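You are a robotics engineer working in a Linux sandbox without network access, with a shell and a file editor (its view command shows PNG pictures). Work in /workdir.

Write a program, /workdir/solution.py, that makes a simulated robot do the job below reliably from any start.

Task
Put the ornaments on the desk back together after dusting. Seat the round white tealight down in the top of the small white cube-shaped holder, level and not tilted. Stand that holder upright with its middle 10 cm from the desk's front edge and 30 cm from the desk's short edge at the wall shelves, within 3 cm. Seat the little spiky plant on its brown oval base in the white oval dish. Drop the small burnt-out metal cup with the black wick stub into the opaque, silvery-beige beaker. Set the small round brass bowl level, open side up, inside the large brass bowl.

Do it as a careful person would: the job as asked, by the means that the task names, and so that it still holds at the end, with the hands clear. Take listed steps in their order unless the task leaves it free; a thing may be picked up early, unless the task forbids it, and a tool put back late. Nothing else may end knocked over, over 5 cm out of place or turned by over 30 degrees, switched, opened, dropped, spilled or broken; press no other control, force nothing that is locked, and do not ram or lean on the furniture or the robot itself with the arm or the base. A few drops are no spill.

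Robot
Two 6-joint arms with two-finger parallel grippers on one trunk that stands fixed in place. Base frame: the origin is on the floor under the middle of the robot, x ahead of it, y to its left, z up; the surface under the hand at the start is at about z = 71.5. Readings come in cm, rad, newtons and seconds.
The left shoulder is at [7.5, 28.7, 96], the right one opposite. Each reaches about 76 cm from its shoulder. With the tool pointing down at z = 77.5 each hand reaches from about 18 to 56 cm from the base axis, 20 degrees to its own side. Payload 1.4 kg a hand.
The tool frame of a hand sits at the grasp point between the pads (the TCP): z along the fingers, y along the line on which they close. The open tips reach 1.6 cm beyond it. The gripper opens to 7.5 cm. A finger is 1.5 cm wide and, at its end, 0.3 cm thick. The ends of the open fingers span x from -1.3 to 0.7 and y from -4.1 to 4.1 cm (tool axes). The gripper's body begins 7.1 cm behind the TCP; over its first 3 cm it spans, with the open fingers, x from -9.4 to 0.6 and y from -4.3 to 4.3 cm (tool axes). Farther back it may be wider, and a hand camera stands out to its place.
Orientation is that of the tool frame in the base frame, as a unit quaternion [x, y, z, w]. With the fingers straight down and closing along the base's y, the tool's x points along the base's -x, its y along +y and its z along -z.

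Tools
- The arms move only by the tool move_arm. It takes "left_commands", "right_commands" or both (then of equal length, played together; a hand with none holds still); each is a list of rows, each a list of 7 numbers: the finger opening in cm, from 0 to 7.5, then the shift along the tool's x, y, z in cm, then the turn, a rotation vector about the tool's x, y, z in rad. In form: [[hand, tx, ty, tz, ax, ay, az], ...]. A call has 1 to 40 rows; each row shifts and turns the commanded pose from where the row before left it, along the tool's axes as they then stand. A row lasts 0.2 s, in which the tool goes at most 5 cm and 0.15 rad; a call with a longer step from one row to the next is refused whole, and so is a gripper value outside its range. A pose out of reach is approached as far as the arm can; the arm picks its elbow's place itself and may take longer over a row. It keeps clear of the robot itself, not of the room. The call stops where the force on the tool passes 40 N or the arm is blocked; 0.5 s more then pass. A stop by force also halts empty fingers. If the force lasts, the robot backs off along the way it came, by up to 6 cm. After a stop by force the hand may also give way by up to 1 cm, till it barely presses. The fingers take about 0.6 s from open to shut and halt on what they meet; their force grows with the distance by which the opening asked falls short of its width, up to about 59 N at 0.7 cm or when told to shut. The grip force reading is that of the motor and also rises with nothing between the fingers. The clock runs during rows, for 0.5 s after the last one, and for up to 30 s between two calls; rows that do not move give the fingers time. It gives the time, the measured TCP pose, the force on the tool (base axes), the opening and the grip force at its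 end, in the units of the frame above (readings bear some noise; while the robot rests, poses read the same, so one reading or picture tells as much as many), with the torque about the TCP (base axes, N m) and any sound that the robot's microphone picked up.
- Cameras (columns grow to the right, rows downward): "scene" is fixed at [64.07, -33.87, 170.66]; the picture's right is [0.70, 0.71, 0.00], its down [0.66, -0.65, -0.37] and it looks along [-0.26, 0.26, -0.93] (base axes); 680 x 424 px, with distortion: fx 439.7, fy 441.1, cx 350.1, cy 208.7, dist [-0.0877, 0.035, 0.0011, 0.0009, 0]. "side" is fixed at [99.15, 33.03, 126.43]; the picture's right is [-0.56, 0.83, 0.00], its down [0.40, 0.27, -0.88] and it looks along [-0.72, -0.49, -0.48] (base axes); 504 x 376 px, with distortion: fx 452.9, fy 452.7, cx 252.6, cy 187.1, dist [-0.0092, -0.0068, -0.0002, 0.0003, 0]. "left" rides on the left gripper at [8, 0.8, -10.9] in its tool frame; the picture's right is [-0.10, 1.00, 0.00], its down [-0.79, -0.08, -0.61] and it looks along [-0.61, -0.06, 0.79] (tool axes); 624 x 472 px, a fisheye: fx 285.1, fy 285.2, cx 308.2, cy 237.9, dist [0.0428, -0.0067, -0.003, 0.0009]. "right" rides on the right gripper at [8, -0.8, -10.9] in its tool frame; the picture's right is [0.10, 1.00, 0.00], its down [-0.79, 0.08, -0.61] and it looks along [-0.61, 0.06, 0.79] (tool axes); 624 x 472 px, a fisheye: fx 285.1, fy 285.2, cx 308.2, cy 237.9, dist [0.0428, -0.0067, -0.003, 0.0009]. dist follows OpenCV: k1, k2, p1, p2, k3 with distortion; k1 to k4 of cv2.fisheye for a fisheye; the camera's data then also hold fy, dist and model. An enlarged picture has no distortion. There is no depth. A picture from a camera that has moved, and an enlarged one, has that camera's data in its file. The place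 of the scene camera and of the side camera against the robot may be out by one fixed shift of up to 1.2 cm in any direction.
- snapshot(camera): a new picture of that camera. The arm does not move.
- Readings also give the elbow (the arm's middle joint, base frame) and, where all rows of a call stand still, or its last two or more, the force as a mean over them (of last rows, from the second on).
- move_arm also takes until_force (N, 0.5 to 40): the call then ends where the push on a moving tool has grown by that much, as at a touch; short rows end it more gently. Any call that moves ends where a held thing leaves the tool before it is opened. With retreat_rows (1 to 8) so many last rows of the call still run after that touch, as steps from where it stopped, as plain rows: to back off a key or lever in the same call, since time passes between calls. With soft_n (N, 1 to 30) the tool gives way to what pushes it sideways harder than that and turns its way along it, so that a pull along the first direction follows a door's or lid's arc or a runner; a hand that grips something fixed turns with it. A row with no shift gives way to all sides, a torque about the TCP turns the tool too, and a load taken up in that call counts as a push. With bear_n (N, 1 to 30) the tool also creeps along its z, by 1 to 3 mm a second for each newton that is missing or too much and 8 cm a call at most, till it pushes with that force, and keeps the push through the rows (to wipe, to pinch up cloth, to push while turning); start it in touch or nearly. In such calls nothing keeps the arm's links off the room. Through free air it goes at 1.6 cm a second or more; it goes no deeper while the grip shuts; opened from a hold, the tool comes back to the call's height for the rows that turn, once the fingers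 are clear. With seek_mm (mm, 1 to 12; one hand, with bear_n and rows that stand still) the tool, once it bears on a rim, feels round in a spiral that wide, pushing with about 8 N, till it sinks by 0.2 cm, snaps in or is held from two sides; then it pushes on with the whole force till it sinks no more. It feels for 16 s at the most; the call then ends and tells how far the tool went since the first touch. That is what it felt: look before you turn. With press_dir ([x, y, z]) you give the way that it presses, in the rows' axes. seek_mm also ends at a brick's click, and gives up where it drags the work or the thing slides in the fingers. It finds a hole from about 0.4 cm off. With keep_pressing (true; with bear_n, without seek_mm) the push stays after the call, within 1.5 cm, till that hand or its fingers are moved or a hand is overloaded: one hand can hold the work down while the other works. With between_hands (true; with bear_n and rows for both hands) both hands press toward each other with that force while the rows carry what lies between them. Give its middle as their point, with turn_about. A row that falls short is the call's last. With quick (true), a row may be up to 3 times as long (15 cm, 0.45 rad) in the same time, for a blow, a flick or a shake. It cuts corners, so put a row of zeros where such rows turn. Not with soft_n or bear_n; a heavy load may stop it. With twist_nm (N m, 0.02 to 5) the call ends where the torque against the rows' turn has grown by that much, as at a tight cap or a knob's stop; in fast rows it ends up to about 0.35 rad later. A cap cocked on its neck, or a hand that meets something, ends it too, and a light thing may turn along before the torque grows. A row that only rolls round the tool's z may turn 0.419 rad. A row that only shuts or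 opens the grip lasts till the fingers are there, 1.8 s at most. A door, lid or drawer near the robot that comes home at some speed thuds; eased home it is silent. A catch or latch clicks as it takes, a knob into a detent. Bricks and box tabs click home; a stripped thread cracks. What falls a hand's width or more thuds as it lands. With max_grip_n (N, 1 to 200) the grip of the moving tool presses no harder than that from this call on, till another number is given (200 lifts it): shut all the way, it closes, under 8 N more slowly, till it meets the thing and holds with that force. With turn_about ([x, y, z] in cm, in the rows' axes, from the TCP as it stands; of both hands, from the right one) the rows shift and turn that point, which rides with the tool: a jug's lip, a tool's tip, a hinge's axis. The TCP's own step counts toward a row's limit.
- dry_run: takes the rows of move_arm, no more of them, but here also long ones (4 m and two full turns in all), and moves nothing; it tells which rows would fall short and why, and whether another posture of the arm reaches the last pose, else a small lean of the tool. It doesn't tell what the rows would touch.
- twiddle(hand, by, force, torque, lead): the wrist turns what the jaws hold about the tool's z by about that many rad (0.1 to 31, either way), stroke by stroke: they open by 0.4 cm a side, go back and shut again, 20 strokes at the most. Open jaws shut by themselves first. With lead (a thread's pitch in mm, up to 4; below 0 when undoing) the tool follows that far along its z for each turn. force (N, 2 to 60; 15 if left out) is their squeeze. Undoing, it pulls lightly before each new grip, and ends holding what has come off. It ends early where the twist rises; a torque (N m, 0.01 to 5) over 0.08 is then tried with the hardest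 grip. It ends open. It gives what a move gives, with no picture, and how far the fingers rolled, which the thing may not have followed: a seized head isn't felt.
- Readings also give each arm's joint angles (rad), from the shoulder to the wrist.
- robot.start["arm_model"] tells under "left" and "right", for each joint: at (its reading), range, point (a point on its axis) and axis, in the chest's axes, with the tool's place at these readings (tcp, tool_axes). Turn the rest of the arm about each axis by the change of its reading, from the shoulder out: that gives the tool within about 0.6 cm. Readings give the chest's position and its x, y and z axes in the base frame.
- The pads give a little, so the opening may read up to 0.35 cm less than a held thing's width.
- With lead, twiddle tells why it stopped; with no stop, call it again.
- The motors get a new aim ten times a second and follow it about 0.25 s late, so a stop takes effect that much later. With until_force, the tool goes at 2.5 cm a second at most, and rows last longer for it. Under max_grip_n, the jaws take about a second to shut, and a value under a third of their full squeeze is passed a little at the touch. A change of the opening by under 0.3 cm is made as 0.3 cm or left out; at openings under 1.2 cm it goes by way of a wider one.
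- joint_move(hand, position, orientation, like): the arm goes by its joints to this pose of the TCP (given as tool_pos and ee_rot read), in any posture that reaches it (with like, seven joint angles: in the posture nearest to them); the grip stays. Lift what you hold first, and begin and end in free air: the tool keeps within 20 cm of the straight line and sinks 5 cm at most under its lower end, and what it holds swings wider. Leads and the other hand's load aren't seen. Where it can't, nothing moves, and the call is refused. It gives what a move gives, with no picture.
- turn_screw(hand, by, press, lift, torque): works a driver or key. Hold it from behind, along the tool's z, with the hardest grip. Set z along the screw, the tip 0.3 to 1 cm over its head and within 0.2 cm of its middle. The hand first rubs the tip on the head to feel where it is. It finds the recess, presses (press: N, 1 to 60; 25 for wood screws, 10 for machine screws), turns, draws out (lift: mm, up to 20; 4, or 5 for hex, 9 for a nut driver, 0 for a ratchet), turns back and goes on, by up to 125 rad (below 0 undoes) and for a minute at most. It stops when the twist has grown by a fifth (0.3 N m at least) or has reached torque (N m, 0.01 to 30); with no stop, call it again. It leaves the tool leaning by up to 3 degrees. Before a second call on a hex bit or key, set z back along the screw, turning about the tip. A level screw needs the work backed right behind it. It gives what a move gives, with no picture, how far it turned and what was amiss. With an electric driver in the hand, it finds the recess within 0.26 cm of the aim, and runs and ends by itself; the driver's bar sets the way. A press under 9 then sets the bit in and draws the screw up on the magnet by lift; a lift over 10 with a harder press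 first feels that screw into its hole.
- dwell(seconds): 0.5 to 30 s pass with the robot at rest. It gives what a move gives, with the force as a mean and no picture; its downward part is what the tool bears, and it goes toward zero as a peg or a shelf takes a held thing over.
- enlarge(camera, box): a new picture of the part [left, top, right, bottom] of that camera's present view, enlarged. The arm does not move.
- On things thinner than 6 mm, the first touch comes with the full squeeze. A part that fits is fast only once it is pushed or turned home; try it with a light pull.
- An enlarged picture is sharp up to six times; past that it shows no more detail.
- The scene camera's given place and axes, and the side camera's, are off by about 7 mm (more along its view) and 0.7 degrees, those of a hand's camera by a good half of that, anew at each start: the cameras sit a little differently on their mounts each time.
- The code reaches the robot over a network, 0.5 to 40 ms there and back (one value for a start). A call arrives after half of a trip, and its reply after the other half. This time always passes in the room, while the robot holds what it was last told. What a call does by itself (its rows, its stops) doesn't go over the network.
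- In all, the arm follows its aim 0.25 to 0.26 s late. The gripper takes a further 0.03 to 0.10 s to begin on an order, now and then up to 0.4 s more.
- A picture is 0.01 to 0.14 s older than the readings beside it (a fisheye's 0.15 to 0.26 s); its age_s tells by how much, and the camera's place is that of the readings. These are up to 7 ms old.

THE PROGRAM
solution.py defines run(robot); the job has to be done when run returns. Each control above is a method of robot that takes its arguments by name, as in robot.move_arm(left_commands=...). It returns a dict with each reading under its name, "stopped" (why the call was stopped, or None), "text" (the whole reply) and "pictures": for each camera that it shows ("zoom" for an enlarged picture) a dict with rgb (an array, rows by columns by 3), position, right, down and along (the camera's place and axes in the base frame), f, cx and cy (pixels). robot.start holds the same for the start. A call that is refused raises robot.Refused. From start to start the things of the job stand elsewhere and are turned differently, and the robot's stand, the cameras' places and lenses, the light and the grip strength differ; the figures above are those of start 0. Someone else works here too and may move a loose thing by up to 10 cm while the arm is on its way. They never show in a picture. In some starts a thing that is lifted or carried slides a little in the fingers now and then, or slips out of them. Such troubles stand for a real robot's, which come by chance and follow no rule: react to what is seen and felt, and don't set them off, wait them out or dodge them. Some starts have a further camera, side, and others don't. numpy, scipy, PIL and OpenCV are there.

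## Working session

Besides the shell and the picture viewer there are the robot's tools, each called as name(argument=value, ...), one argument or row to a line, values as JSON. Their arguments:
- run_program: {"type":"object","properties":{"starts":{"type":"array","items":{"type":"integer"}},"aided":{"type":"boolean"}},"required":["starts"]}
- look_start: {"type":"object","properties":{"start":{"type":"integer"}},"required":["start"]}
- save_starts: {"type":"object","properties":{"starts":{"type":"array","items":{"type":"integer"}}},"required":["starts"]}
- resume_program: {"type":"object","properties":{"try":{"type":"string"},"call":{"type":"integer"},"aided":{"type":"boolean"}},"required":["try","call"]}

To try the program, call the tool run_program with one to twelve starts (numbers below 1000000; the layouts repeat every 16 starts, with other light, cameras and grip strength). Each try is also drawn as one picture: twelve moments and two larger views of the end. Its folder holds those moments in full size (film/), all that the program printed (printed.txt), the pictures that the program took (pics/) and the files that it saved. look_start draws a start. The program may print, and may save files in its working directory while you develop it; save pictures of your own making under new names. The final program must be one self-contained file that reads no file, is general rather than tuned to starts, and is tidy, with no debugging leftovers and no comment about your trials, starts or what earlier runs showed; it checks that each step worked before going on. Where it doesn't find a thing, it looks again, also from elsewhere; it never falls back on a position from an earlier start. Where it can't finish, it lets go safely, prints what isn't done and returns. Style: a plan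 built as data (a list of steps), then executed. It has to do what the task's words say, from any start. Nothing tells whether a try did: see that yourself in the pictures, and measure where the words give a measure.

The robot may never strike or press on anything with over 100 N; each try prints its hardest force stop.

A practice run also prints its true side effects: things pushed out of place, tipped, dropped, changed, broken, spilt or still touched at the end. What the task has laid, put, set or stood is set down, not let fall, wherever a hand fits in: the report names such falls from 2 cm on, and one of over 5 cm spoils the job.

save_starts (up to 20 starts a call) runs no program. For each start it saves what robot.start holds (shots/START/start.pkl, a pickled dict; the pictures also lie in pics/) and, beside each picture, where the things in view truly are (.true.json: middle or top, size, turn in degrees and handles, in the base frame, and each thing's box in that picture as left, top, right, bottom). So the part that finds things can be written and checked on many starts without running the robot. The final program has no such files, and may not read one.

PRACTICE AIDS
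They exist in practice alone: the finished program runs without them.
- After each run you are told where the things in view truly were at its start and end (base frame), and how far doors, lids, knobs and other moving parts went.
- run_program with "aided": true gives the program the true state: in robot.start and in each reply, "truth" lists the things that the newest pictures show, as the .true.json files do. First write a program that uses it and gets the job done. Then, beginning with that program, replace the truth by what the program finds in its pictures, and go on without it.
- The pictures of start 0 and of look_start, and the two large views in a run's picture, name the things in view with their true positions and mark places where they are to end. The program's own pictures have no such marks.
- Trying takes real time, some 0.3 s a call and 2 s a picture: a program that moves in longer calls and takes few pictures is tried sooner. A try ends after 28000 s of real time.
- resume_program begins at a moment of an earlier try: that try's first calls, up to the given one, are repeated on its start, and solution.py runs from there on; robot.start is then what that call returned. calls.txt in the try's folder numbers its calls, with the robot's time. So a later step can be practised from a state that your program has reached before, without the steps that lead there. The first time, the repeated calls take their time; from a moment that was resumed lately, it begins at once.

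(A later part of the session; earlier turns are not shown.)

View /workdir/pics/m0.png

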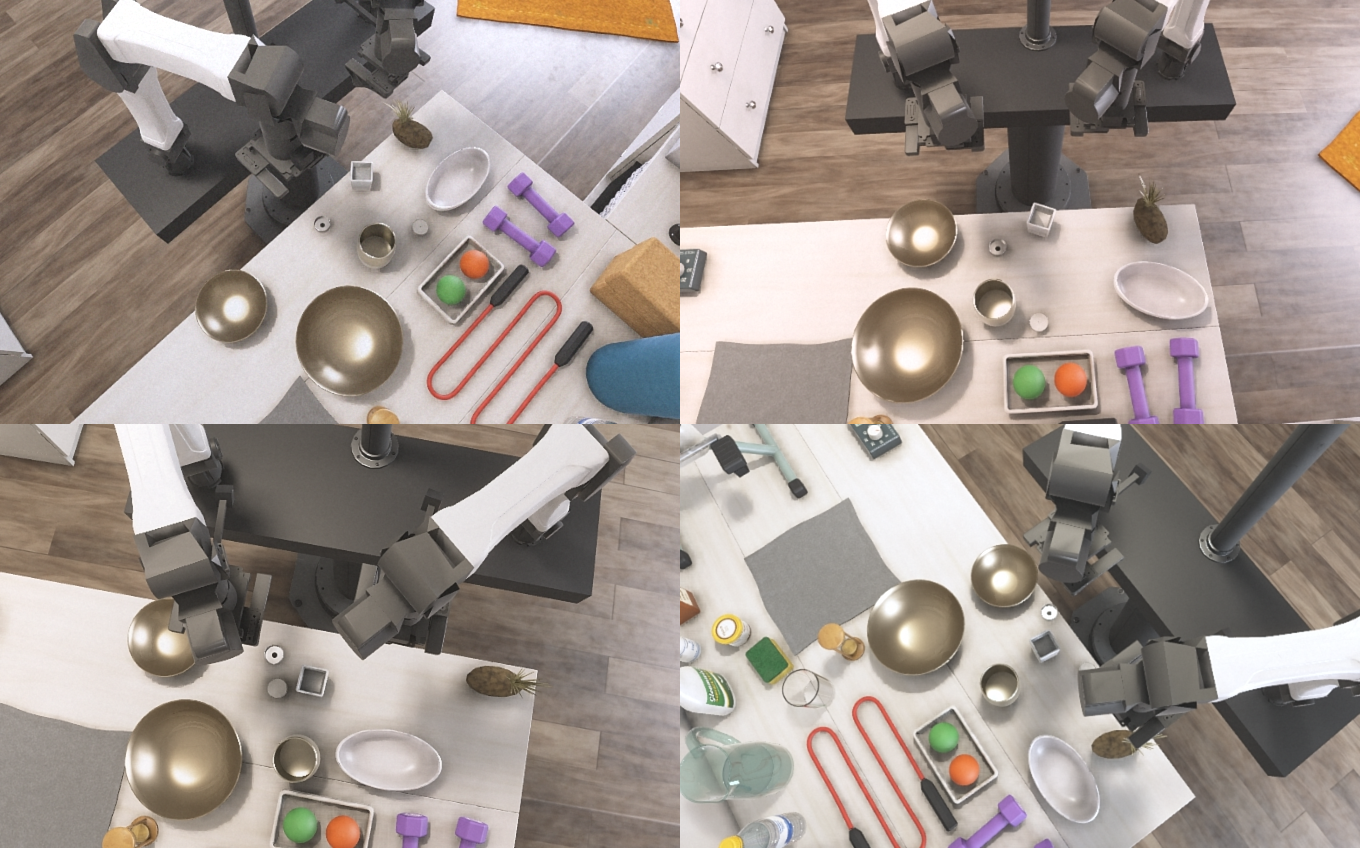

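View /workdir/pics/m1.png

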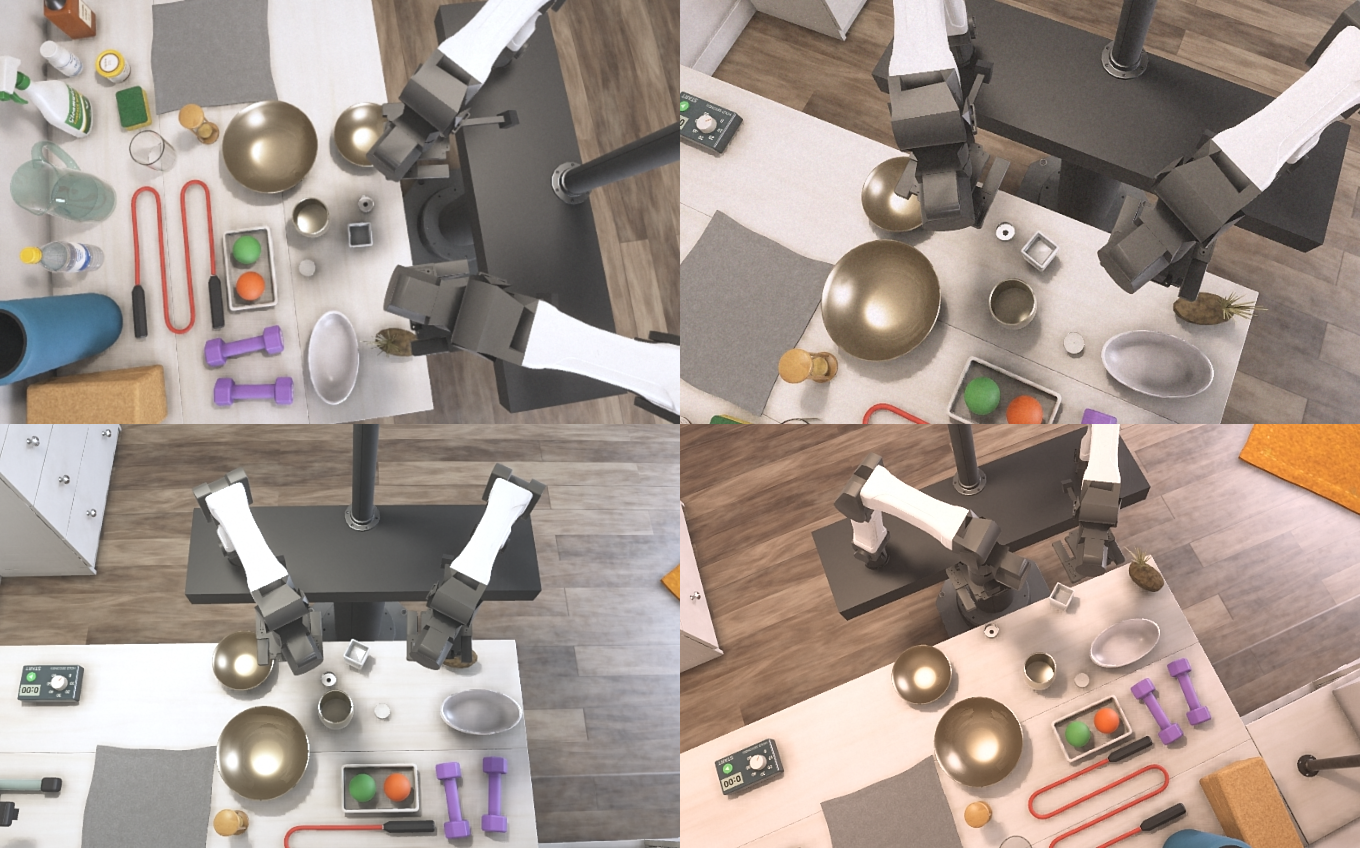

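View /workdir/pics/m2.png

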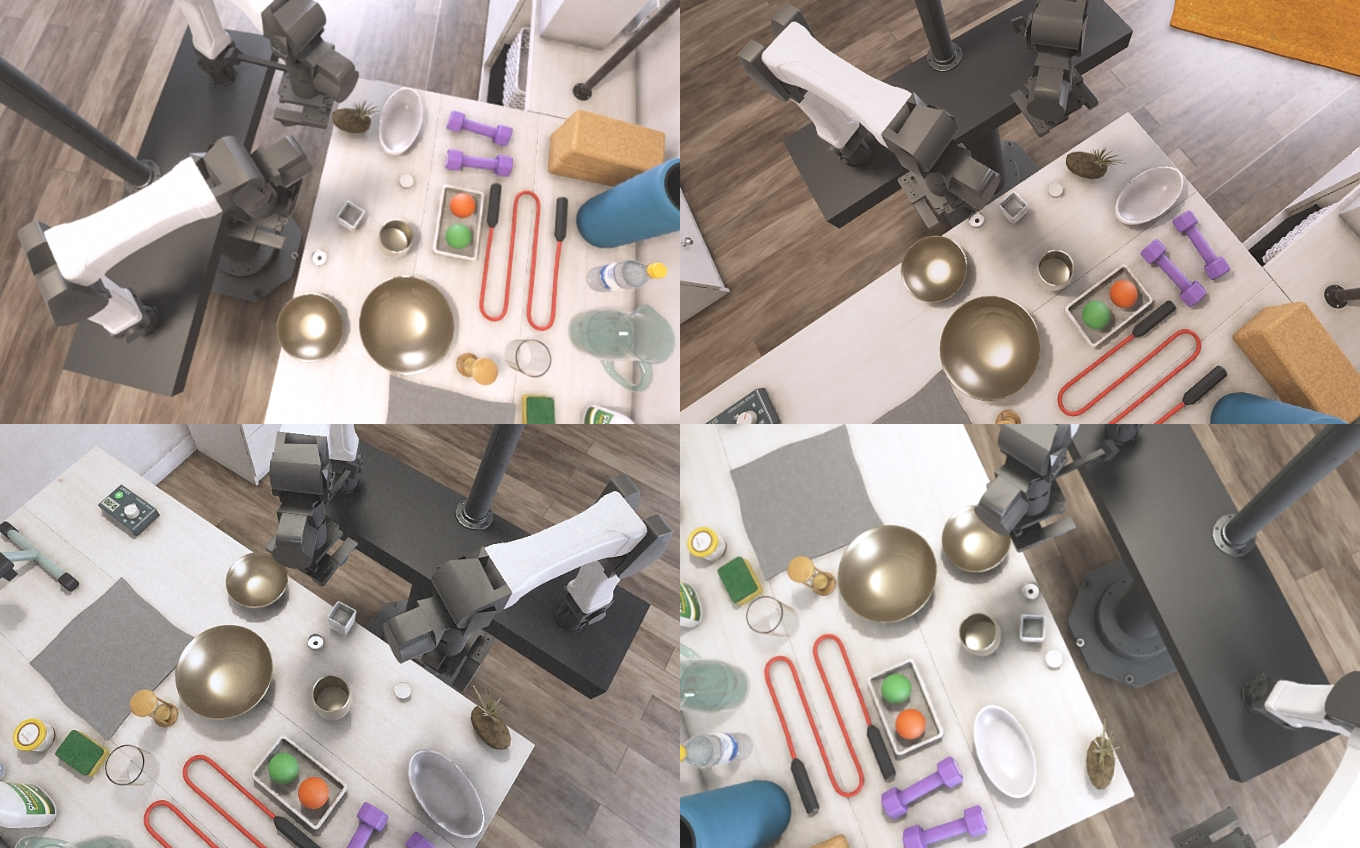

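View /workdir/pics/m3.png

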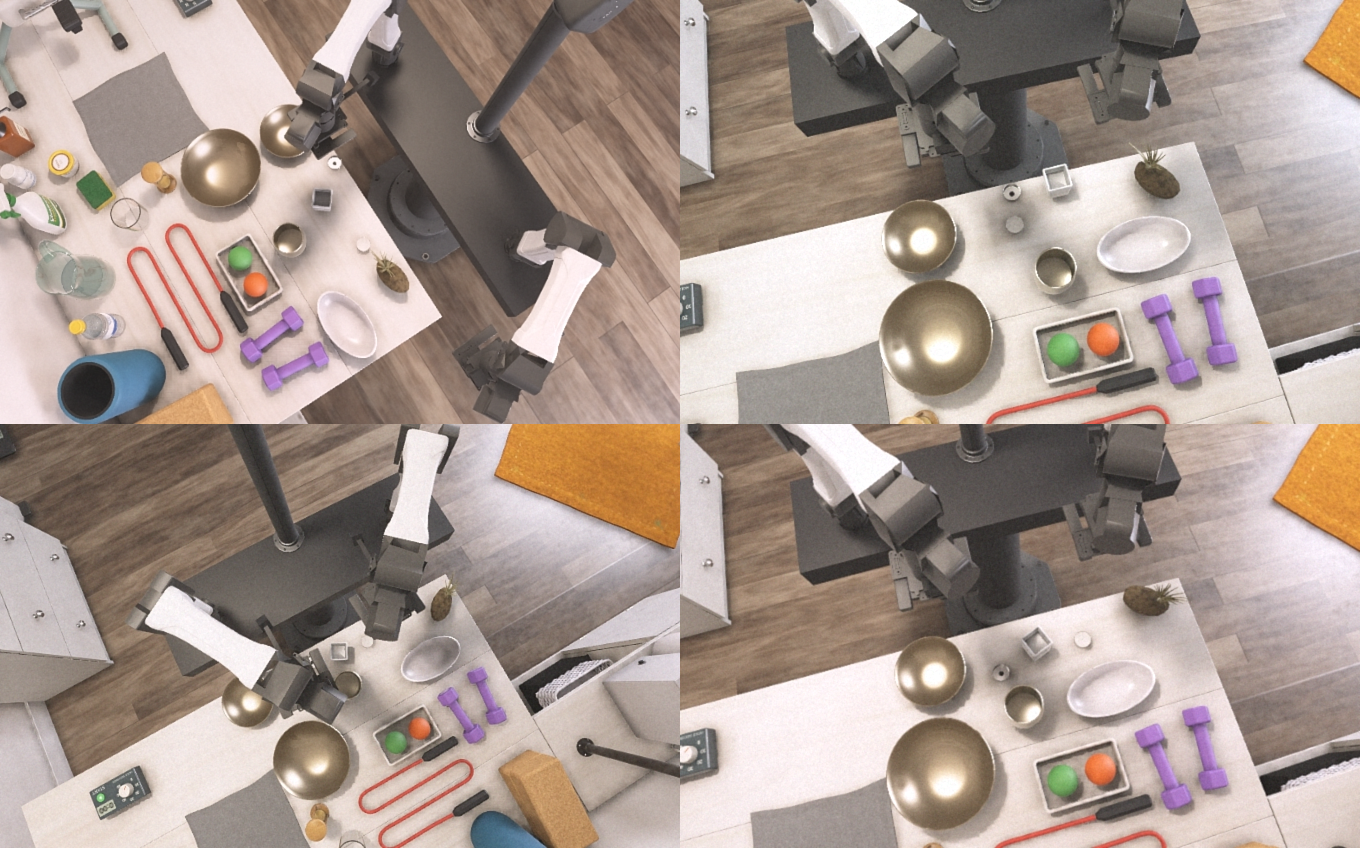

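```bash
cd /workdir; cat > solution.py <<'E'
import numpy as np, cv2, pickle
from scipy.spatial.transform import Rotation as Rot
def proj(c,P):
    d=np.asarray(P,float)-c['position']
    x,y=d@c['right']/(d@c['along']),d@c['down']/(d@c['along'])
    return np.array([c['cx']+c['f']*x,c['cy']+c['f']*y])
def run(robot):
    s=robot.start
    print(s.keys())
    print(s.get('truth'))
    for cam in ('scene','side'):
      c=s['pictures'][cam]
      for t in s['truth']:
        if 'centre' not in t: continue
        u=proj(c,t['centre']); h=(56 if cam=='scene' else 50)
        try:
            r=robot.enlarge(camera=cam,box=[int(u[0]-h),int(u[1]-h*.62),int(u[0]+h),int(u[1]+h*.62)])
        except robot.Refused as e:
            print('ref',e); continue
        z=r['pictures']['zoom']
        print(cam,t['name'],{k:(v if k!='rgb' else v.shape) for k,v in z.items()}, r.keys())
    print(r['text'])
    for rows in ([[7.5,0,0,0,0,0,0]],[[7.5,0,0,2,0,0,0]]*4,[[7.5,0,0,0,0,0,0]],[[7.5,0,0,0.3,0,0,0]],[[7.5,0,0,0.3,0,0,0]],[[7.5,-2,0,0,0,0,0]]*2,[[0,0,0,0,0,0,0]],[[3.8,0,0,0,0,0,0]]):
        r=robot.move_arm(left_commands=rows)
        print(rows, list(r['pictures']))
        print(r['text'])
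    r=robot.dry_run(left_commands=[[7.5,-30,0,10,0,0,0]])
    print(r)
    r=robot.snapshot(camera='left'); print(r['text'], r.keys())
    r=robot.enlarge(camera='left',box=[200,100,420,300]); print({k:(v if k!='rgb' else v.shape) for k,v in r['pictures']['zoom'].items()})
E
```

```text
(no output)
```

run_program(
  starts=[0],
  aided=true,
)

```text
start 0: the program ran to its end; ended at 9 s after 27 calls; force stops 0; side effects: none; picture: runs/002_start0/film.png
truly, at the start (base frame, cm): tealight middle [51.4, 0.8, 72.3], turned 65.0 degrees; tealight holder top [33.1, -0.3, 75.3], turned -137.0 degrees; tealight holder middle [33.1, -0.3, 74.5], turned -137.0 degrees; desk top [71.5, -40.0, 71.5], turned -90.0 degrees; air plant middle [33.7, 16.9, 77.2], turned -164.0 degrees; white dish top [50.0, 15.0, 72.1], turned -90.0 degrees; spent tealight middle [34.6, -14.8, 72.3], turned 110.0 degrees; candle glass middle [48.0, -10.8, 76.2], turned 127.0 degrees; small metal bowl middle [35.4, -41.9, 74.2], turned -177.0 degrees; metal bowl top [58.0, -29.0, 71.9], turned -90.0 degrees; oval dish middle [50.0, 15.0, 74.3], turned -90.0 degrees; large metal bowl middle [58.0, -29.0, 75.2], turned -90.0 degrees
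truly, at the end (base frame, cm): tealight middle [51.4, 0.8, 72.3], turned 65.0 degrees; tealight holder top [33.1, -0.3, 75.3], turned -137.0 degrees; tealight holder middle [33.1, -0.3, 74.5], turned -137.0 degrees; desk top [71.5, -40.0, 71.5], turned -90.0 degrees; air plant middle [33.7, 16.9, 77.2], turned -164.0 degrees; white dish top [50.0, 15.0, 72.1], turned -90.0 degrees; spent tealight middle [34.6, -14.8, 72.3], turned 110.0 degrees; candle glass middle [48.0, -10.8, 76.2], turned 127.0 degrees; small metal bowl middle [35.4, -41.9, 74.2], turned -177.0 degrees; metal bowl top [58.0, -29.0, 71.9], turned -90.0 degrees; oval dish middle [50.0, 15.0, 74.3], turned -90.0 degrees; massage ball middle [66.0, 2.0, 75.2], turned -90.0 degrees; massage ball middle [66.0, -6.0, 75.2], turned -90.0 degrees; ball tray middle [66.0, -2.0, 73.0], turned -90.0 degrees; large metal bowl middle [58.0, -29.0, 75.2], turned -90.0 degrees; dumbbell middle [69.0, 15.0, 74.1], turned 5.0 degrees
rt by 11.8 cm and 0.0 rad; no clear posture reaches the last pose from here; it does with the tool turned by [0.0, -0.524, 0.0] rad about the base axes)', 'truth': [{'name': 'tealight', 'centre': [51.4, 0.8, 72.3], 'size': [3.8, 3.8, 1.7], 'yaw': 65.0, 'tilt': 0, 'foot_top_z': [71.5, 73.2]}, {'name': 'tealight holder', 'top': [33.1, -0.3, 75.3], 'size': [3.8, 3.8], 'yaw': -137.0}, {'name': 'tealight holder', 'centre': [33.1, -0.3, 74.5], 'size': [5.2, 5.2, 6.0], 'yaw': -137.0, 'tilt': 0, 'foot_top_z': [71.5, 77.5]}, {'name': 'desk', 'top': [71.5, -40.0, 71.5], 'size': [146.0, 82.0], 'yaw': -90.0}, {'name': 'air plant', 'centre': [33.7, 16.9, 77.2], 'size': [10.8, 5.8, 11.5], 'yaw': -164.0, 'tilt': 0, 'foot_top_z': [71.5, 83.0]}, {'name': 'white dish', 'top': [50.0, 15.0, 72.1], 'size':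 [10.0, 5.5], 'yaw': -90.0}, {'name': 'spent tealight', 'centre': [34.6, -14.8, 72.3], 'size': [3.8, 3.7, 1.5], 'yaw': 110.0, 'tilt': 0, 'foot_top_z': [71.5, 73.0]}, {'name': 'candle glass', 'centre': [48.0, -10.8, 76.2], 'size': [8.6, 8.4, 9.5], 'yaw': 127.0, 'tilt': 0, 'foot_top_z': [71.5, 81.0]}, {'name': 'small metal bowl', 'centre': [35.4, -41.9, 74.2], 'size': [15.4, 15.0, 5.3], 'yaw': -177.0, 'tilt': 0, 'foot_top_z': [71.5, 76.8]}, {'name': 'metal bowl', 'top': [58.0, -29.0, 71.9], 'size': [7.6, 7.6], 'yaw': -90.0}, {'name': 'oval dish', 'centre': [50.0, 15.0, 74.3], 'size': [19.7, 10.6, 5.5], 'yaw': -90.0, 'tilt': 0, 'foot_top_z': [71.5, 77.0]}, {'name': 'massage ball', 'centre': [66.0, 2.0, 75.2], 'size': [6.3, 6.3, 6.3], 'yaw': -90.0, 'tilt': 0, 'foot_top_z': [72.1, 78.4]}, {'name': 'massage ball', 'centre': [66.0, -6.0, 75.2], 'size': [6.3, 6.3, 6.3], 'yaw': -90.0, 'tilt': 0, 'foot_top_z': [72.1, 78.4]}, {'name': 'ball tray', 'centre': [66.0, -2.0, 73.0], 'size': [18.0, 11.0, 3.0], 'yaw': -90.0, 'tilt': 0, 'foot_top_z': [71.5, 74.5]}, {'name': 'large metal bowl', 'centre': [58.0, -29.0, 75.2], 'size': [21.6, 21.1, 7.5], 'yaw': -90.0, 'tilt': 0, 'foot_top_z': [71.5, 79.0]}, {'name': 'dumbbell', 'centre': [69.0, 15.0, 74.1], 'size': [16.8, 5.8, 5.2], 'yaw': 5.0, 'tilt': 0, 'foot_top_z': [71.5, 76.7], 'handles': [[69.0, 15.0, 74.1]]}], 'pictures': {}}
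taken dict_keys(['stopped', 'text', 'taken', 'truth', 'pictures'])
{'position': array([ 22.04,   8.84, 102.41]), 'right': array([ 0.0971,  0.9952, -0.0018]), 'down': array([ 0.7767, -0.0747,  0.6255]), 'along': array([ 0.6224, -0.0622, -0.7803]), 'f': 716.6, 'cx': 306.2, 'cy': 424.9, 'age_s': 0.22, 'rgb': (624, 624, 3)}
```

```bash
cd /workdir; ls runs/002_start0 runs/002_start0/pics; cat runs/002_start0/calls.txt | cut -c1-150; tail -n +3 runs/002_start0/printed.txt | grep -v -e '^right_' -e '^chest' -e elbow| cut -c1-420 | sed 's/dict_keys.*//' | grep -v '^side' | head -120
```

```text
runs/002_start0:
calls.txt
film
film.png
pics
printed.txt
solution.py

runs/002_start0/pics:
000_left.json
000_left.png
000_right.json
000_right.png
000_scene.json
000_scene.png
000_side.json
000_side.png
001_zoom.json
001_zoom.png
002_zoom.json
002_zoom.png
003_zoom.json
003_zoom.png
004_zoom.json
004_zoom.png
005_zoom.json
005_zoom.png
006_zoom.json
006_zoom.png
007_zoom.json
007_zoom.png
008_zoom.json
008_zoom.png
009_zoom.json
009_zoom.png
010_zoom.json
010_zoom.png
011_zoom.json
011_zoom.png
012_zoom.json
012_zoom.png
013_zoom.json
013_zoom.png
014_zoom.json
014_zoom.png
015_zoom.json
015_zoom.png
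016_zoom.json
016_zoom.png
027_left.json
027_left.png
028_zoom.json
028_zoom.png
1 0.1 s enlarge
2 0.1 s enlarge
3 0.1 s enlarge
4 0.2 s enlarge
5 0.2 s enlarge
6 0.3 s enlarge
7 0.3 s enlarge
8 0.3 s enlarge
9 0.4 s enlarge
10 0.4 s enlarge
11 0.5 s enlarge
12 0.5 s enlarge
13 0.5 s enlarge
14 0.6 s enlarge
15 0.6 s enlarge
16 0.7 s enlarge
17 1.4 s move_arm
18 2.8 s move_arm
19 3.5 s move_arm
20 4.2 s move_arm
21 5.0 s move_arm
22 5.9 s move_arm
23 7.1 s move_arm
24 8.6 s move_arm
25 8.7 s dry_run
26 8.7 s snapshot
27 8.7 s enlarge
scene tealight {'position': array([ 64.07, -33.87, 170.66]), 'right': array([0.7035, 0.7107, 0.    ]), 'down': array([ 0.6616, -0.6549, -0.3653]), 'along': array([-0.2596,  0.257 , -0.9309]), 'f': 2651.2, 'cx': -59.9, 'cy': 91.9, 'age_s': 0.109, 'rgb': (423, 680, 3)} 
scene tealight holder {'position': array([ 64.07, -33.87, 170.66]), 'right': array([0.7035, 0.7107, 0.    ]), 'down': array([ 0.6616, -0.6549, -0.3653]), 'along': array([-0.2596,  0.257 , -0.9309]), 'f': 2659.5, 'cx': 292.1, 'cy': 400.8, 'age_s': 0.082, 'rgb': (423, 680, 3)} 
scene air plant {'position': array([ 64.07, -33.87, 170.66]), 'right': array([0.7035, 0.7107, 0.    ]), 'down': array([ 0.6616, -0.6549, -0.3653]), 'along': array([-0.2596,  0.257 , -0.9309]), 'f': 2620.0, 'cx': -20.7, 'cy': 683.4, 'age_s': 0.065, 'rgb': (423, 680, 3)} 
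scene spent tealight {'position': array([ 64.07, -33.87, 170.66]), 'right': array([0.7035, 0.7107, 0.    ]), 'down': array([ 0.6616, -0.6549, -0.3653]), 'along': array([-0.2596,  0.257 , -0.9309]), 'f': 2656.1, 'cx': 529.1, 'cy': 112.9, 'age_s': 0.105, 'rgb': (423, 680, 3)} 
scene candle glass {'position': array([ 64.07, -33.87, 170.66]), 'right': array([0.7035, 0.7107, 0.    ]), 'down': array([ 0.6616, -0.6549, -0.3653]), 'along': array([-0.2596,  0.257 , -0.9309]), 'f': 2659.5, 'cx': 206.5, 'cy': -23.2, 'age_s': 0.078, 'rgb': (423, 680, 3)} 
scene small metal bowl {'position': array([ 64.07, -33.87, 170.66]), 'right': array([0.7035, 0.7107, 0.    ]), 'down': array([ 0.6616, -0.6549, -0.3653]), 'along': array([-0.2596,  0.257 , -0.9309]), 'f': 2588.7, 'cx': 1059.0, 'cy': -376.6, 'age_s': 0.118, 'rgb': (423, 680, 3)} 
scene oval dish {'position': array([ 64.07, -33.87, 170.66]), 'right': array([0.7035, 0.7107, 0.    ]), 'down': array([ 0.6616, -0.6549, -0.3653]), 'along': array([-0.2596,  0.257 , -0.9309]), 'f': 2624.7, 'cx': -280.0, 'cy': 366.8, 'age_s': 0.092, 'rgb': (423, 680, 3)} 
scene large metal bowl {'position': array([ 64.07, -33.87, 170.66]), 'right': array([0.7035, 0.7107, 0.    ]), 'down': array([ 0.6616, -0.6549, -0.3653]), 'along': array([-0.2596,  0.257 , -0.9309]), 'f': 2600.7, 'cx': 365.1, 'cy': -575.7, 'age_s': 0.065, 'rgb': (423, 680, 3)} 
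5.01 times; it has an f, cx and cy of its own
[[7.5, 0, 0, 0, 0, 0, 0]] []
t: 1.4
left_tool_pos: [26.17, 8.38, 100.16]
left_ee_rot: [-0.001, 1.0, 0.001, 0.004]
left_force: [-0.4, -1.0, 0.0]
left_mean force: [0.2, 0.34, 0.11]
left_wrist_torque: [0.01, 0.01, 0.02]
left_finger_gap: 7.5
left_finger_force: 0.0
left_joint angles: [0.724, 0.211, 0.0, 1.506, 1.421, 1.576, 0.726]
left joints allow a turn about the tool's z of: [2.967, -1.222]
[[7.5, 0, 0, 2, 0, 0, 0], [7.5, 0, 0, 2, 0, 0, 0], [7.5, 0, 0, 2, 0, 0, 0], [7.5, 0, 0, 2, 0, 0, 0]] []
t: 2.8
left_tool_pos: [26.23, 8.27, 92.65]
left_ee_rot: [-0.002, 1.0, -0.003, 0.007]
left_force: [1.1, -0.5, 2.8]
left_wrist_torque: [0.03, 0.05, 0.04]
left_finger_gap: 7.5
left_finger_force: 0.1
left_joint angles: [0.726, 0.22, 0.0, 1.791, 1.115, 1.576, 0.73]
left joints allow a turn about the tool's z of: [2.967, -1.222]
[[7.5, 0, 0, 0, 0, 0, 0]] []
t: 3.5
left_tool_pos: [26.21, 8.27, 92.65]
left_ee_rot: [-0.002, 1.0, -0.003, 0.007]
left_force: [-0.2, -0.7, 2.0]
left_mean force: [0.11, -0.22, 2.1]
left_wrist_torque: [0.02, 0.02, 0.05]
left_finger_gap: 7.5
left_finger_force: 0.1
left_joint angles: [0.726, 0.22, 0.0, 1.792, 1.115, 1.576, 0.73]
left joints allow a turn about the tool's z of: [2.967, -1.222]
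[[7.5, 0, 0, 0.3, 0, 0, 0]] []
t: 4.2
left_tool_pos: [26.17, 8.22, 92.28]
left_ee_rot: [-0.001, 1.0, -0.002, 0.006]
left_force: [0.2, -0.2, 1.9]
left_wrist_torque: [0.04, 0.06, -0.02]
left_finger_gap: 7.5
left_finger_force: 0.0
left_joint angles: [0.728, 0.225, 0.0, 1.799, 1.105, 1.576, 0.73]
left joints allow a turn about the tool's z of: [2.967, -1.222]
[[7.5, 0, 0, 0.3, 0, 0, 0]] []
t: 5.0
left_tool_pos: [26.22, 8.22, 91.97]
left_ee_rot: [-0.001, 1.0, -0.002, 0.006]
left_force: [0.6, -0.2, 1.6]
left_wrist_torque: [0.02, 0.03, 0.01]
left_finger_gap: 7.5
left_finger_force: 0.0
left_joint angles: [0.726, 0.23, 0.0, 1.808, 1.093, 1.576, 0.73]
left joints allow a turn about the tool's z of: [2.967, -1.222]
[[7.5, -2, 0, 0, 0, 0, 0], [7.5, -2, 0, 0, 0, 0, 0]] []
t: 5.9
left_tool_pos: [30.07, 8.15, 91.64]
left_ee_rot: [-0.001, 1.0, -0.001, 0.007]
left_force: [-6.4, 3.7, -1.9]
left_wrist_torque: [0.0, -0.07, 0.05]
left_finger_gap: 7.5
left_finger_force: 0.1
left_joint angles: [0.658, 0.344, 0.0, 1.672, 1.114, 1.576, 0.658]
left joints allow a turn about the tool's z of: [2.793, -1.396]
[[0, 0, 0, 0, 0, 0, 0]] []
t: 7.1
left_tool_pos: [30.11, 8.17, 91.64]
left_ee_rot: [-0.001, 1.0, -0.001, 0.007]
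left_force: [-3.3, 2.1, -0.9]
left_mean force: [-3.48, 2.11, -0.81]
left_wrist_torque: [-0.03, -0.03, 0.03]
left_finger_gap: 0.0
left_finger_force: 44.3
left_joint angles: [0.656, 0.344, 0.0, 1.672, 1.114, 1.578, 0.658]
left joints allow a turn about the tool's z of: [2.793, -1.396]
[[3.8, 0, 0, 0, 0, 0, 0]] []
t: 8.6
left_tool_pos: [30.1, 8.11, 91.65]
left_ee_rot: [-0.001, 1.0, -0.002, 0.008]
left_force: [0.3, 0.6, -0.6]
left_mean force: [0.2, -0.29, -0.14]
left_wrist_torque: [0.0, 0.01, -0.03]
left_finger_gap: 3.8
left_finger_force: 0.0
left_joint angles: [0.658, 0.342, 0.0, 1.672, 1.112, 1.578, 0.66]
left joints allow a turn about the tool's z of: [2.793, -1.396]
{'stopped': None, 'text': 'left hand would fall short: row 1 (row 1: joint 4 at its end (1 is at the shoulder); short by 11.8 cm and 0.0 rad; no clear posture reaches the last pose from here; it does with the tool turned by [0.0, -0.524, 0.0] rad about the base axes)', 'left hand would fall short': 'row 1 (row 1: joint 4 at its end (1 is at the shoulder); short by 11.8 cm and 0.0 rad; no clear posture reaches the las
taken 
{'position': array([ 22.04,   8.84, 102.41]), 'right': array([ 0.0971,  0.9952, -0.0018]), 'down': array([ 0.7767, -0.0747,  0.6255]), 'along': array([ 0.6224, -0.0622, -0.7803]), 'f': 716.6, 'cx': 306.2, 'cy': 424.9, 'age_s': 0.22, 'rgb': (624, 624, 3)}
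```

```bash
cd /workdir; cat > mont.py <<'E'
import cv2,sys,numpy as np
def mont(files,out,cols=2,size=None):
    ims=[cv2.imread(f) if isinstance(f,str) else f for f in files]
    if size is None: size=ims[0].shape[1::-1]
    res=[]
    for im in ims:
        k=min(size[0]/im.shape[1],size[1]/im.shape[0])
        im=cv2.resize(im,None,fx=k,fy=k,interpolation=cv2.INTER_AREA if k<1 else cv2.INTER_CUBIC)
        c=np.zeros((size[1],size[0],3),np.uint8); im=im[:size[1],:size[0]]; c[:im.shape[0],:im.shape[1]]=im; res.append(c)
    while len(res)%cols: res.append(np.zeros_like(res[0]))
    cv2.imwrite(out,np.vstack([np.hstack(res[i:i+cols]) for i in range(0,len(res),cols)]))
if __name__=='__main__':
    size=None if sys.argv[3]=='-' else tuple(map(int,sys.argv[3].split('x')))
    mont(sys.argv[4:],sys.argv[1],int(sys.argv[2]),size)
E
P=runs/002_start0/pics; python3 mont.py pics/a.png 3 510x318 $P/00[1-8]_zoom.png $P/027_left.png;  python3 mont.py pics/b.png 3 504x318 $P/009_zoom.png $P/01[0-6]_zoom.png $P/028_zoom.png
```

```text
(no output)
```

View /workdir/pics/a.png

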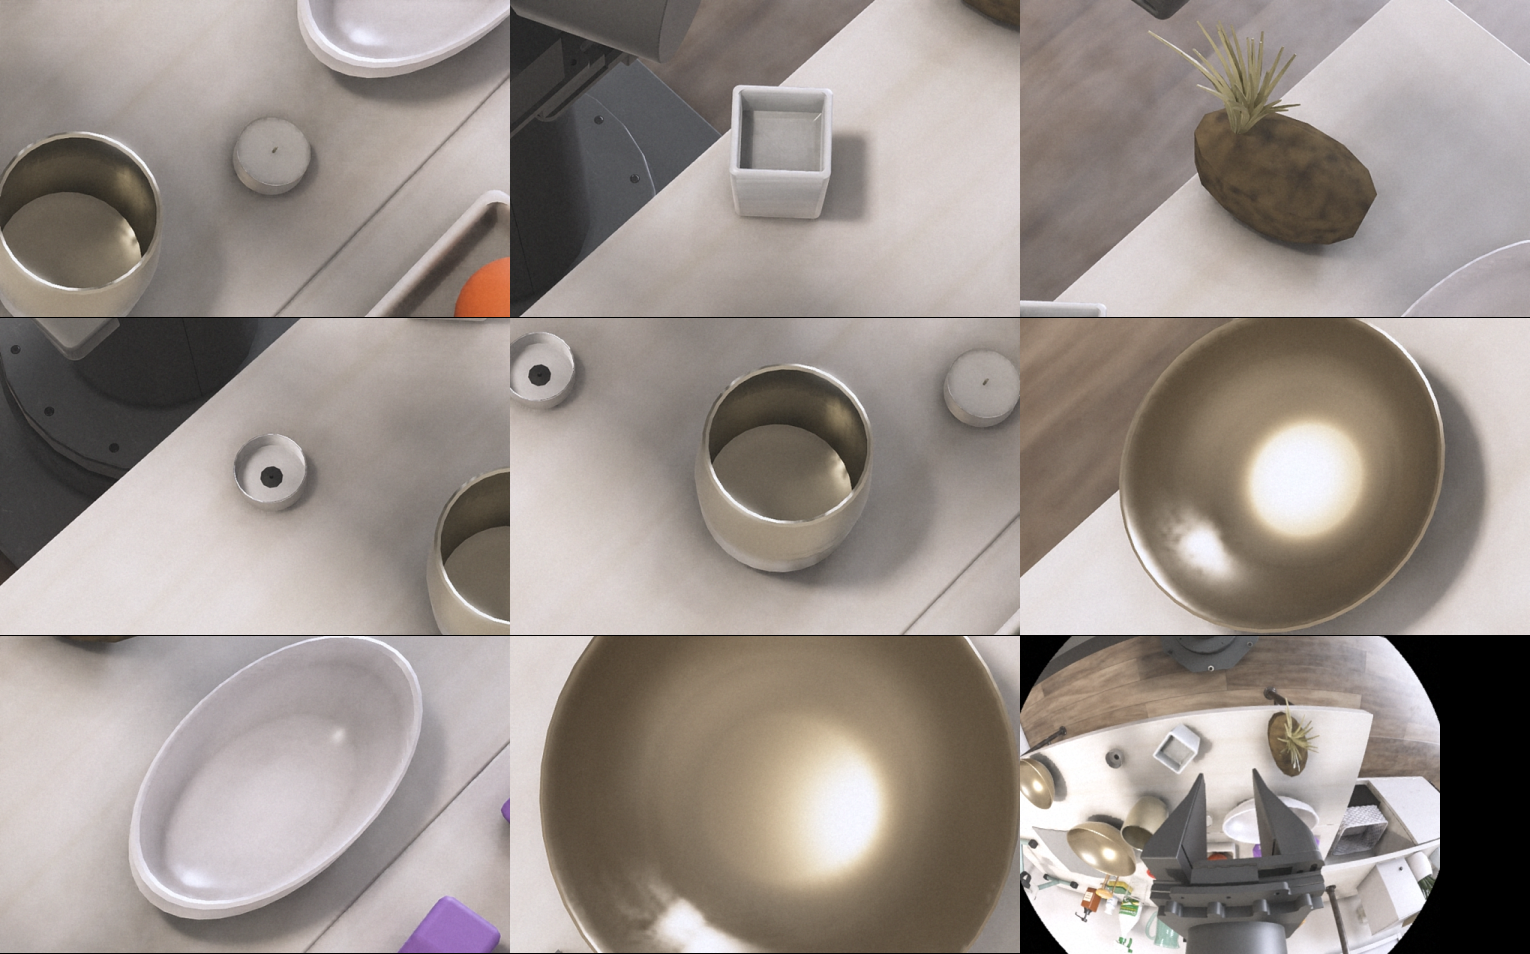

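View /workdir/pics/b.png

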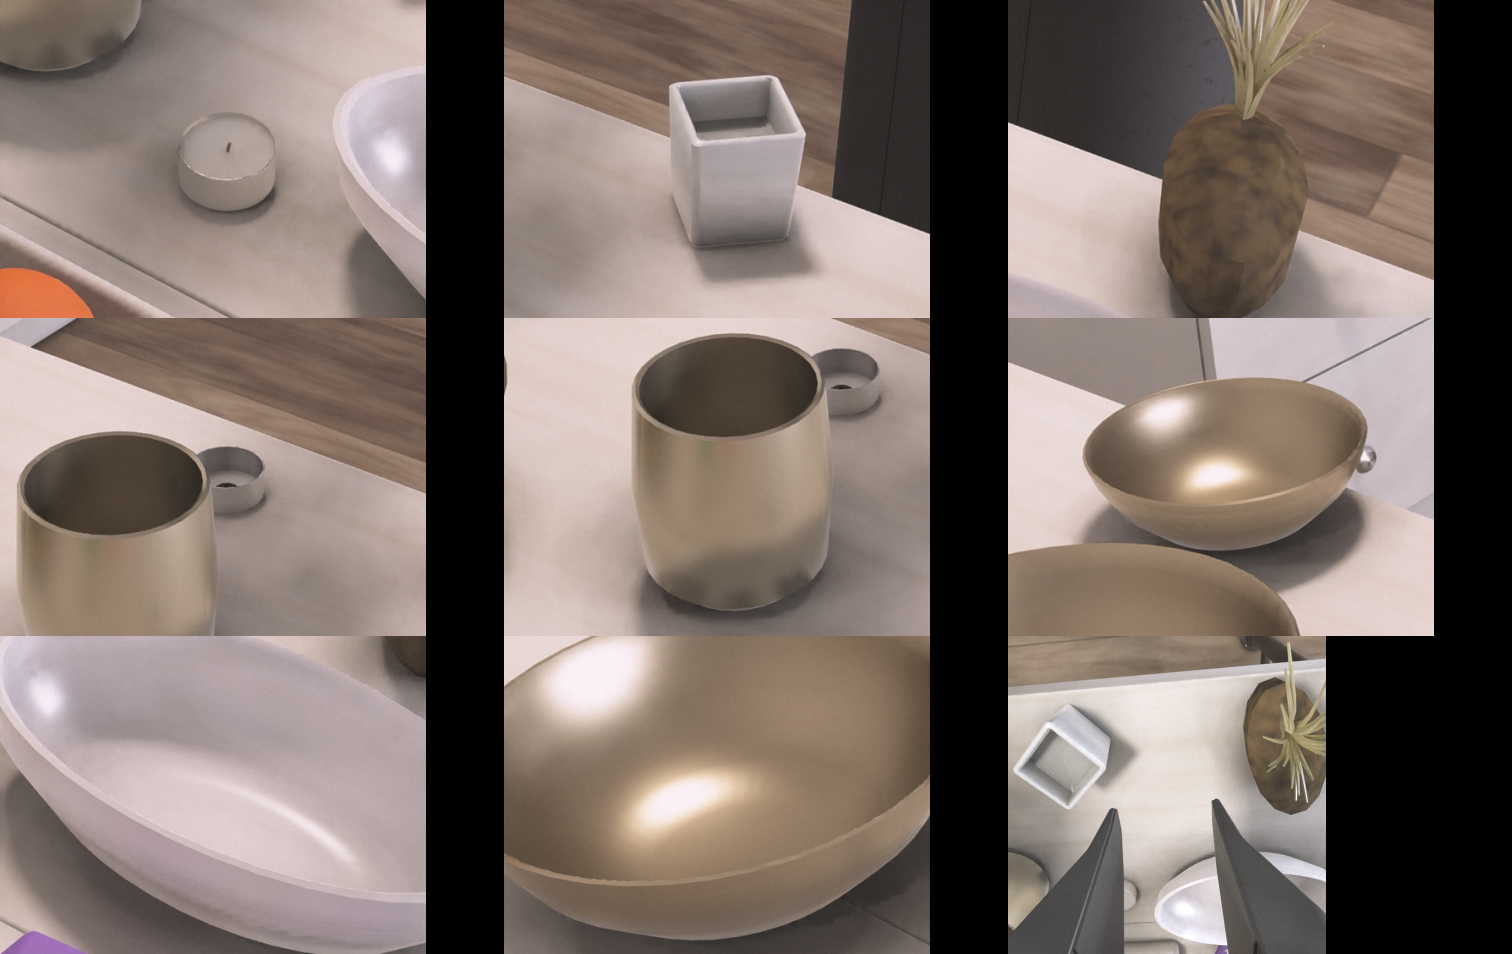

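```bash
mkdir -p /workdir/dev; cd /workdir; cat > dev/exp_base.py <<'E'
import numpy as np, cv2, pickle
from scipy.spatial.transform import Rotation as Rot
def proj(c,P):
    d=np.asarray(P,float)-c['position']
    x,y=d@c['right']/(d@c['along']),d@c['down']/(d@c['along'])
    return np.array([c['cx']+c['f']*x,c['cy']+c['f']*y])
DOWN=np.diag([-1.,1,-1])
def ori(yaw,tilt=0,lean=0):
    return Rot.from_euler('z',yaw,degrees=True).as_matrix()@Rot.from_euler('y',-tilt,degrees=True).as_matrix()@Rot.from_euler('x',lean,degrees=True).as_matrix()@DOWN
class X:
    def __init__(s,robot):
        s.robot=robot; s.r=robot.start; s.log=[]; s.gap={'left':7.5,'right':7.5}; s.truth={}
    def pose(s,h): return np.array(s.r[h+'_tool_pos']),Rot.from_quat(s.r[h+'_ee_rot']).as_matrix()
    def rows(s,h,p,R,step=3.5):
        p0,R0=s.pose(h); w=Rot.from_matrix(R0.T@R).as_rotvec(); d=np.array(p)-p0
        n=int(max(1,np.ceil(np.linalg.norm(d)/step),np.ceil(np.linalg.norm(w)/.12)))
        return [[s.gap[h],*(( R0@Rot.from_rotvec(w*i/n).as_matrix()).T@d/n),*(w/n)] for i in range(n)]
    def go(s,h,p,R,**k):
        rows=s.rows(h,p,R,k.pop('step',3.5))
        s.r=s.robot.move_arm(**{h+'_commands':[[float(v) for v in r] for r in rows]},**k)
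        q,Q=s.pose(h)
        print(h,np.round(p,2),'err',np.round(q-p,2),np.round(np.degrees(Rot.from_matrix(Q@R.T).as_rotvec()),1),s.r['stopped'],s.r[h+'_force'],s.r[h+'_joint angles'],s.r['t'])
    def grip(s,h,g,**k):
        s.gap[h]=g; s.r=s.robot.move_arm(**{h+'_commands':[[g,0,0,0,0,0,0]]},**k)
    def rec(s,tag,pic,r):
        s.log.append(dict(tag=tag,pic=pic,truth=r.get('truth'),read={k:v for k,v in s.r.items() if k not in('pictures','truth','text')}))
    def snap(s,cam,tag=''):
        r=s.robot.snapshot(camera=cam); s.rec(tag or cam,r['pictures'][cam],r); return r['pictures'][cam]
    def zoom(s,cam,u,h,tag=''):
        r=s.robot.enlarge(camera=cam,box=[int(u[0]-h),int(u[1]-h),int(u[0]+h),int(u[1]+h)]); s.rec(tag or cam+'zoom',r['pictures']['zoom'],r); return r['pictures']['zoom']
    def save(s): pickle.dump(dict(log=s.log,start=s.robot.start),open('log.pkl','wb'))
E
cat dev/exp_base.py - > solution.py <<'E'
def run(robot):
    x=X(robot); side=robot.start['pictures']['side']
    x.go('right',[18,-52,102],ori(-60))
    P=np.array([45,10,92.])
    az=np.degrees(np.arctan2(side['position'][1]-P[1],side['position'][0]-P[0]))
    for yaw,tilt,g in ((az-90,0,7.5),(az-90,0,0),(az-45,0,7.5),(az,0,7.5),(az,25,7.5),(az,25,3.8),(az,25,0),(az,-10,0)):
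        x.go('left',P,ori(yaw,tilt)); x.grip('left',g)
        x.zoom('side',proj(side,P+[0,0,8]),110,'gripside')
        x.snap('left')
    x.grip('left',7.5)
    for p,yaw,tilt in (([30,10,100],0,0),([40,10,95],0,0),([48,10,92],0,10),([52,2,90],-30,25),([40,0,90],-30,25),([35,0,90],-30,0),([35,0,90],-90,0),([35,0,90],30,0),([35,25,95],30,0),([35,25,95],90,0),([35,25,95],-90,0),([35,25,95],0,0)):
        x.go('left',p,ori(yaw,tilt)); x.snap('left')
    p,R=x.pose('left')
    for d in ([.3,0,0],[.3,0,0],[-.3,0,0],[-.3,0,0],[-.3,0,0],[-.3,0,0],[0,.3,0],[0,.3,0],[0,.3,0],[0,-.3,0],[0,-.3,0],[0,-.3,0],[0,0,.3],[0,0,.3],[0,0,.3],[0,0,-.3],[0,0,-.3],[0,0,-.3],[0,0,0],[0,0,0],[0,0,0],[0,0,-.3],[0,0,-.3]):
        p,R=x.pose('left'); x.go('left',p+d,R); print('   asked',d,'got',np.round(x.pose('left')[0]-p,2))
    x.go('left',[18,52,102],ori(60))
    x.snap('scene')
    for p,yaw,tilt in (([30,-20,100],0,0),([40,-20,95],0,0),([48,-25,92],0,10),([52,-2,92],30,25),([40,0,90],30,25),([35,0,90],30,0),([35,0,90],90,0),([35,0,90],-30,0),([35,-30,92],-30,0),([35,-30,92],90,0),([35,-30,92],-90,0),([35,-30,92],0,0)):
        x.go('right',p,ori(yaw,tilt)); x.snap('right')
    x.save()
E
```

```text
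(no output)
```

run_program(
  starts=[0],
  aided=true,
)

```text
start 0: the program ran to its end; ended at 106 s after 107 calls; force stops 0; side effects: none; picture: runs/003_start0/film.png
truly, at the start (base frame, cm): tealight middle [51.4, 0.8, 72.3], turned 65.0 degrees; tealight holder top [33.1, -0.3, 75.3], turned -137.0 degrees; tealight holder middle [33.1, -0.3, 74.5], turned -137.0 degrees; desk top [71.5, -40.0, 71.5], turned -90.0 degrees; air plant middle [33.7, 16.9, 77.2], turned -164.0 degrees; white dish top [50.0, 15.0, 72.1], turned -90.0 degrees; spent tealight middle [34.6, -14.8, 72.3], turned 110.0 degrees; candle glass middle [48.0, -10.8, 76.2], turned 127.0 degrees; small metal bowl middle [35.4, -41.9, 74.2], turned -177.0 degrees; metal bowl top [58.0, -29.0, 71.9], turned -90.0 degrees; oval dish middle [50.0, 15.0, 74.3], turned -90.0 degrees; large metal bowl middle [58.0, -29.0, 75.2], turned -90.0 degrees
truly, at the end (base frame, cm): tealight middle [51.4, 0.8, 72.3], turned 65.0 degrees; tealight holder top [33.1, -0.3, 75.3], turned -137.0 degrees; tealight holder middle [33.1, -0.3, 74.5], turned -137.0 degrees; desk top [71.5, -40.0, 71.5], turned -90.0 degrees; air plant middle [33.7, 16.9, 77.2], turned -164.0 degrees; white dish top [50.0, 15.0, 72.1], turned -90.0 degrees; spent tealight middle [34.6, -14.8, 72.3], turned 110.0 degrees; candle glass middle [48.0, -10.8, 76.2], turned 127.0 degrees; small metal bowl middle [35.4, -41.9, 74.2], turned -177.0 degrees; metal bowl top [58.0, -29.0, 71.9], turned -90.0 degrees; large metal bowl middle [58.0, -29.0, 75.2], turned -90.0 degrees; hourglass middle [73.5, -35.5, 77.7], turned -90.0 degrees; massage ball middle [66.0, -6.0, 75.2], turned -90.0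 degrees
8, 1.222, 1.571, 0.14] 67.8
   asked [0, 0, 0] got [-0.01  0.    0.  ]
left [34.36 25.06 95.22] err [0. 0. 0.] [0. 0. 0.] None [0.5, -0.6, 1.2] [0.15, 0.222, 0.0, 1.688, 1.222, 1.571, 0.14] 68.6
   asked [0, 0, 0] got [0. 0. 0.]
left [34.36 25.06 95.22] err [0. 0. 0.] [0. 0. 0.] None [0.4, -0.3, 1.6] [0.15, 0.222, 0.0, 1.688, 1.222, 1.571, 0.14] 69.3
   asked [0, 0, 0] got [0. 0. 0.]
left [34.36 25.06 94.92] err [ 0.01 -0.02  0.05] [ 0.  -0.  -0.1] None [1.4, 0.6, 2.2] [0.152, 0.222, 0.0, 1.696, 1.213, 1.571, 0.14] 70.1
   asked [0, 0, -0.3] got [ 0.01 -0.02 -0.25]
left [34.37 25.04 94.67] err [-0.04  0.    0.  ] [0. 0. 0.] None [1.3, 0.4, 1.3] [0.152, 0.222, 0.0, 1.709, 1.199, 1.571, 0.14] 70.8
   asked [0, 0, -0.3] got [-0.04  0.   -0.3 ]
left [ 18  52 102] err [ 0.09 -0.25 -0.16] [0.7 0.1 0.3] None [-1.4, -4.4, -3.7] [-1.056, 0.077, 0.0, 1.592, 1.463, 1.58, -0.005] 73.3
right [ 30 -20 100] err [0.09 0.03 0.28] [ 0.6 -0.2 -0.2] None [-5.7, -2.4, -3.5] [0.333, 0.112, 0.0, 1.618, 1.407, 1.562, 0.337] 76.1
right [ 40 -20  95] err [-0.26 -0.01  0.14] [-0.1  0.1 -0.1] None [-5.9, -1.3, -2.6] [0.257, 0.482, 0.0, 1.337, 1.325, 1.571, 0.257] 77.5
right [ 48 -25  92] err [0.14 0.26 0.23] [-0.   0.1  0.2] None [-9.4, -0.6, -2.4] [0.12, 0.625, 0.0, 1.216, 1.129, 1.592, 0.115] 78.7
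right [52 -2 92] err [ 0.31 -0.08  0.08] [ 0.2 -0.4 -0.2] None [-10.6, -5.5, -2.6] [0.545, 0.902, 0.0, 0.777, 1.019, 1.583, 0.023] 80.8
right [40  0 90] err [-0.39 -0.1  -1.11] [-0.9  1.2  0.6] None [6.7, 6.6, -0.4] [0.74, 0.518, 0.0, 1.541, 0.679, 1.655, 0.187] 82.2
right [35  0 90] err [ 0.16 -0.32  0.81] [ 0.5 -1.2 -0.3] None [-8.0, -7.7, -2.2] [0.77, 0.757, 0.0, 1.065, 1.299, 1.578, 0.253] 83.5
right [35  0 90] err [ 0.05  0.12 -0.75] [-0.8  0.8 -0.8] None [8.8, 7.4, 0.1] [0.869, 0.773, 0.0, 1.105, 1.283, 1.569, -0.688] 85.9
right [35  0 90] err [-0.14  0.22  0.1 ] [0.4 0.1 1.4] None [8.2, 7.8, 1.4] [0.707, 0.653, 0.0, 1.272, 1.215, 1.564, 1.206] 90.1
right [ 35 -30  92] err [-0.2  -0.23 -0.19] [-0.2  0.3 -0.9] None [-0.2, 0.2, -2.5] [-0.075, 0.239, 0.0, 1.805, 1.103, 1.574, 0.463] 92.5
right [ 35 -30  92] err [ 0.02 -0.04  0.34] [ 0.4 -0.6 -0.4] None [4.1, 0.0, 1.3] [0.147, 0.096, 0.0, 1.95, 1.084, 1.566, -1.417] 96.7
right [ 35 -30  92] err [-0.05  0.1  -0.02] [0.3 0.  1.1] None [2.0, -0.1, -0.5] [-0.15, 0.112, 0.0, 1.95, 1.082, 1.566, 1.403] 102.7
right [ 35 -30  92] err [-0.2  -0.29  0.18] [-0.1 -0.3 -1.3] None [-0.5, -0.2, -0.4] [-0.01, 0.246, 0.0, 1.78, 1.11, 1.573, 0.01] 105.8
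```

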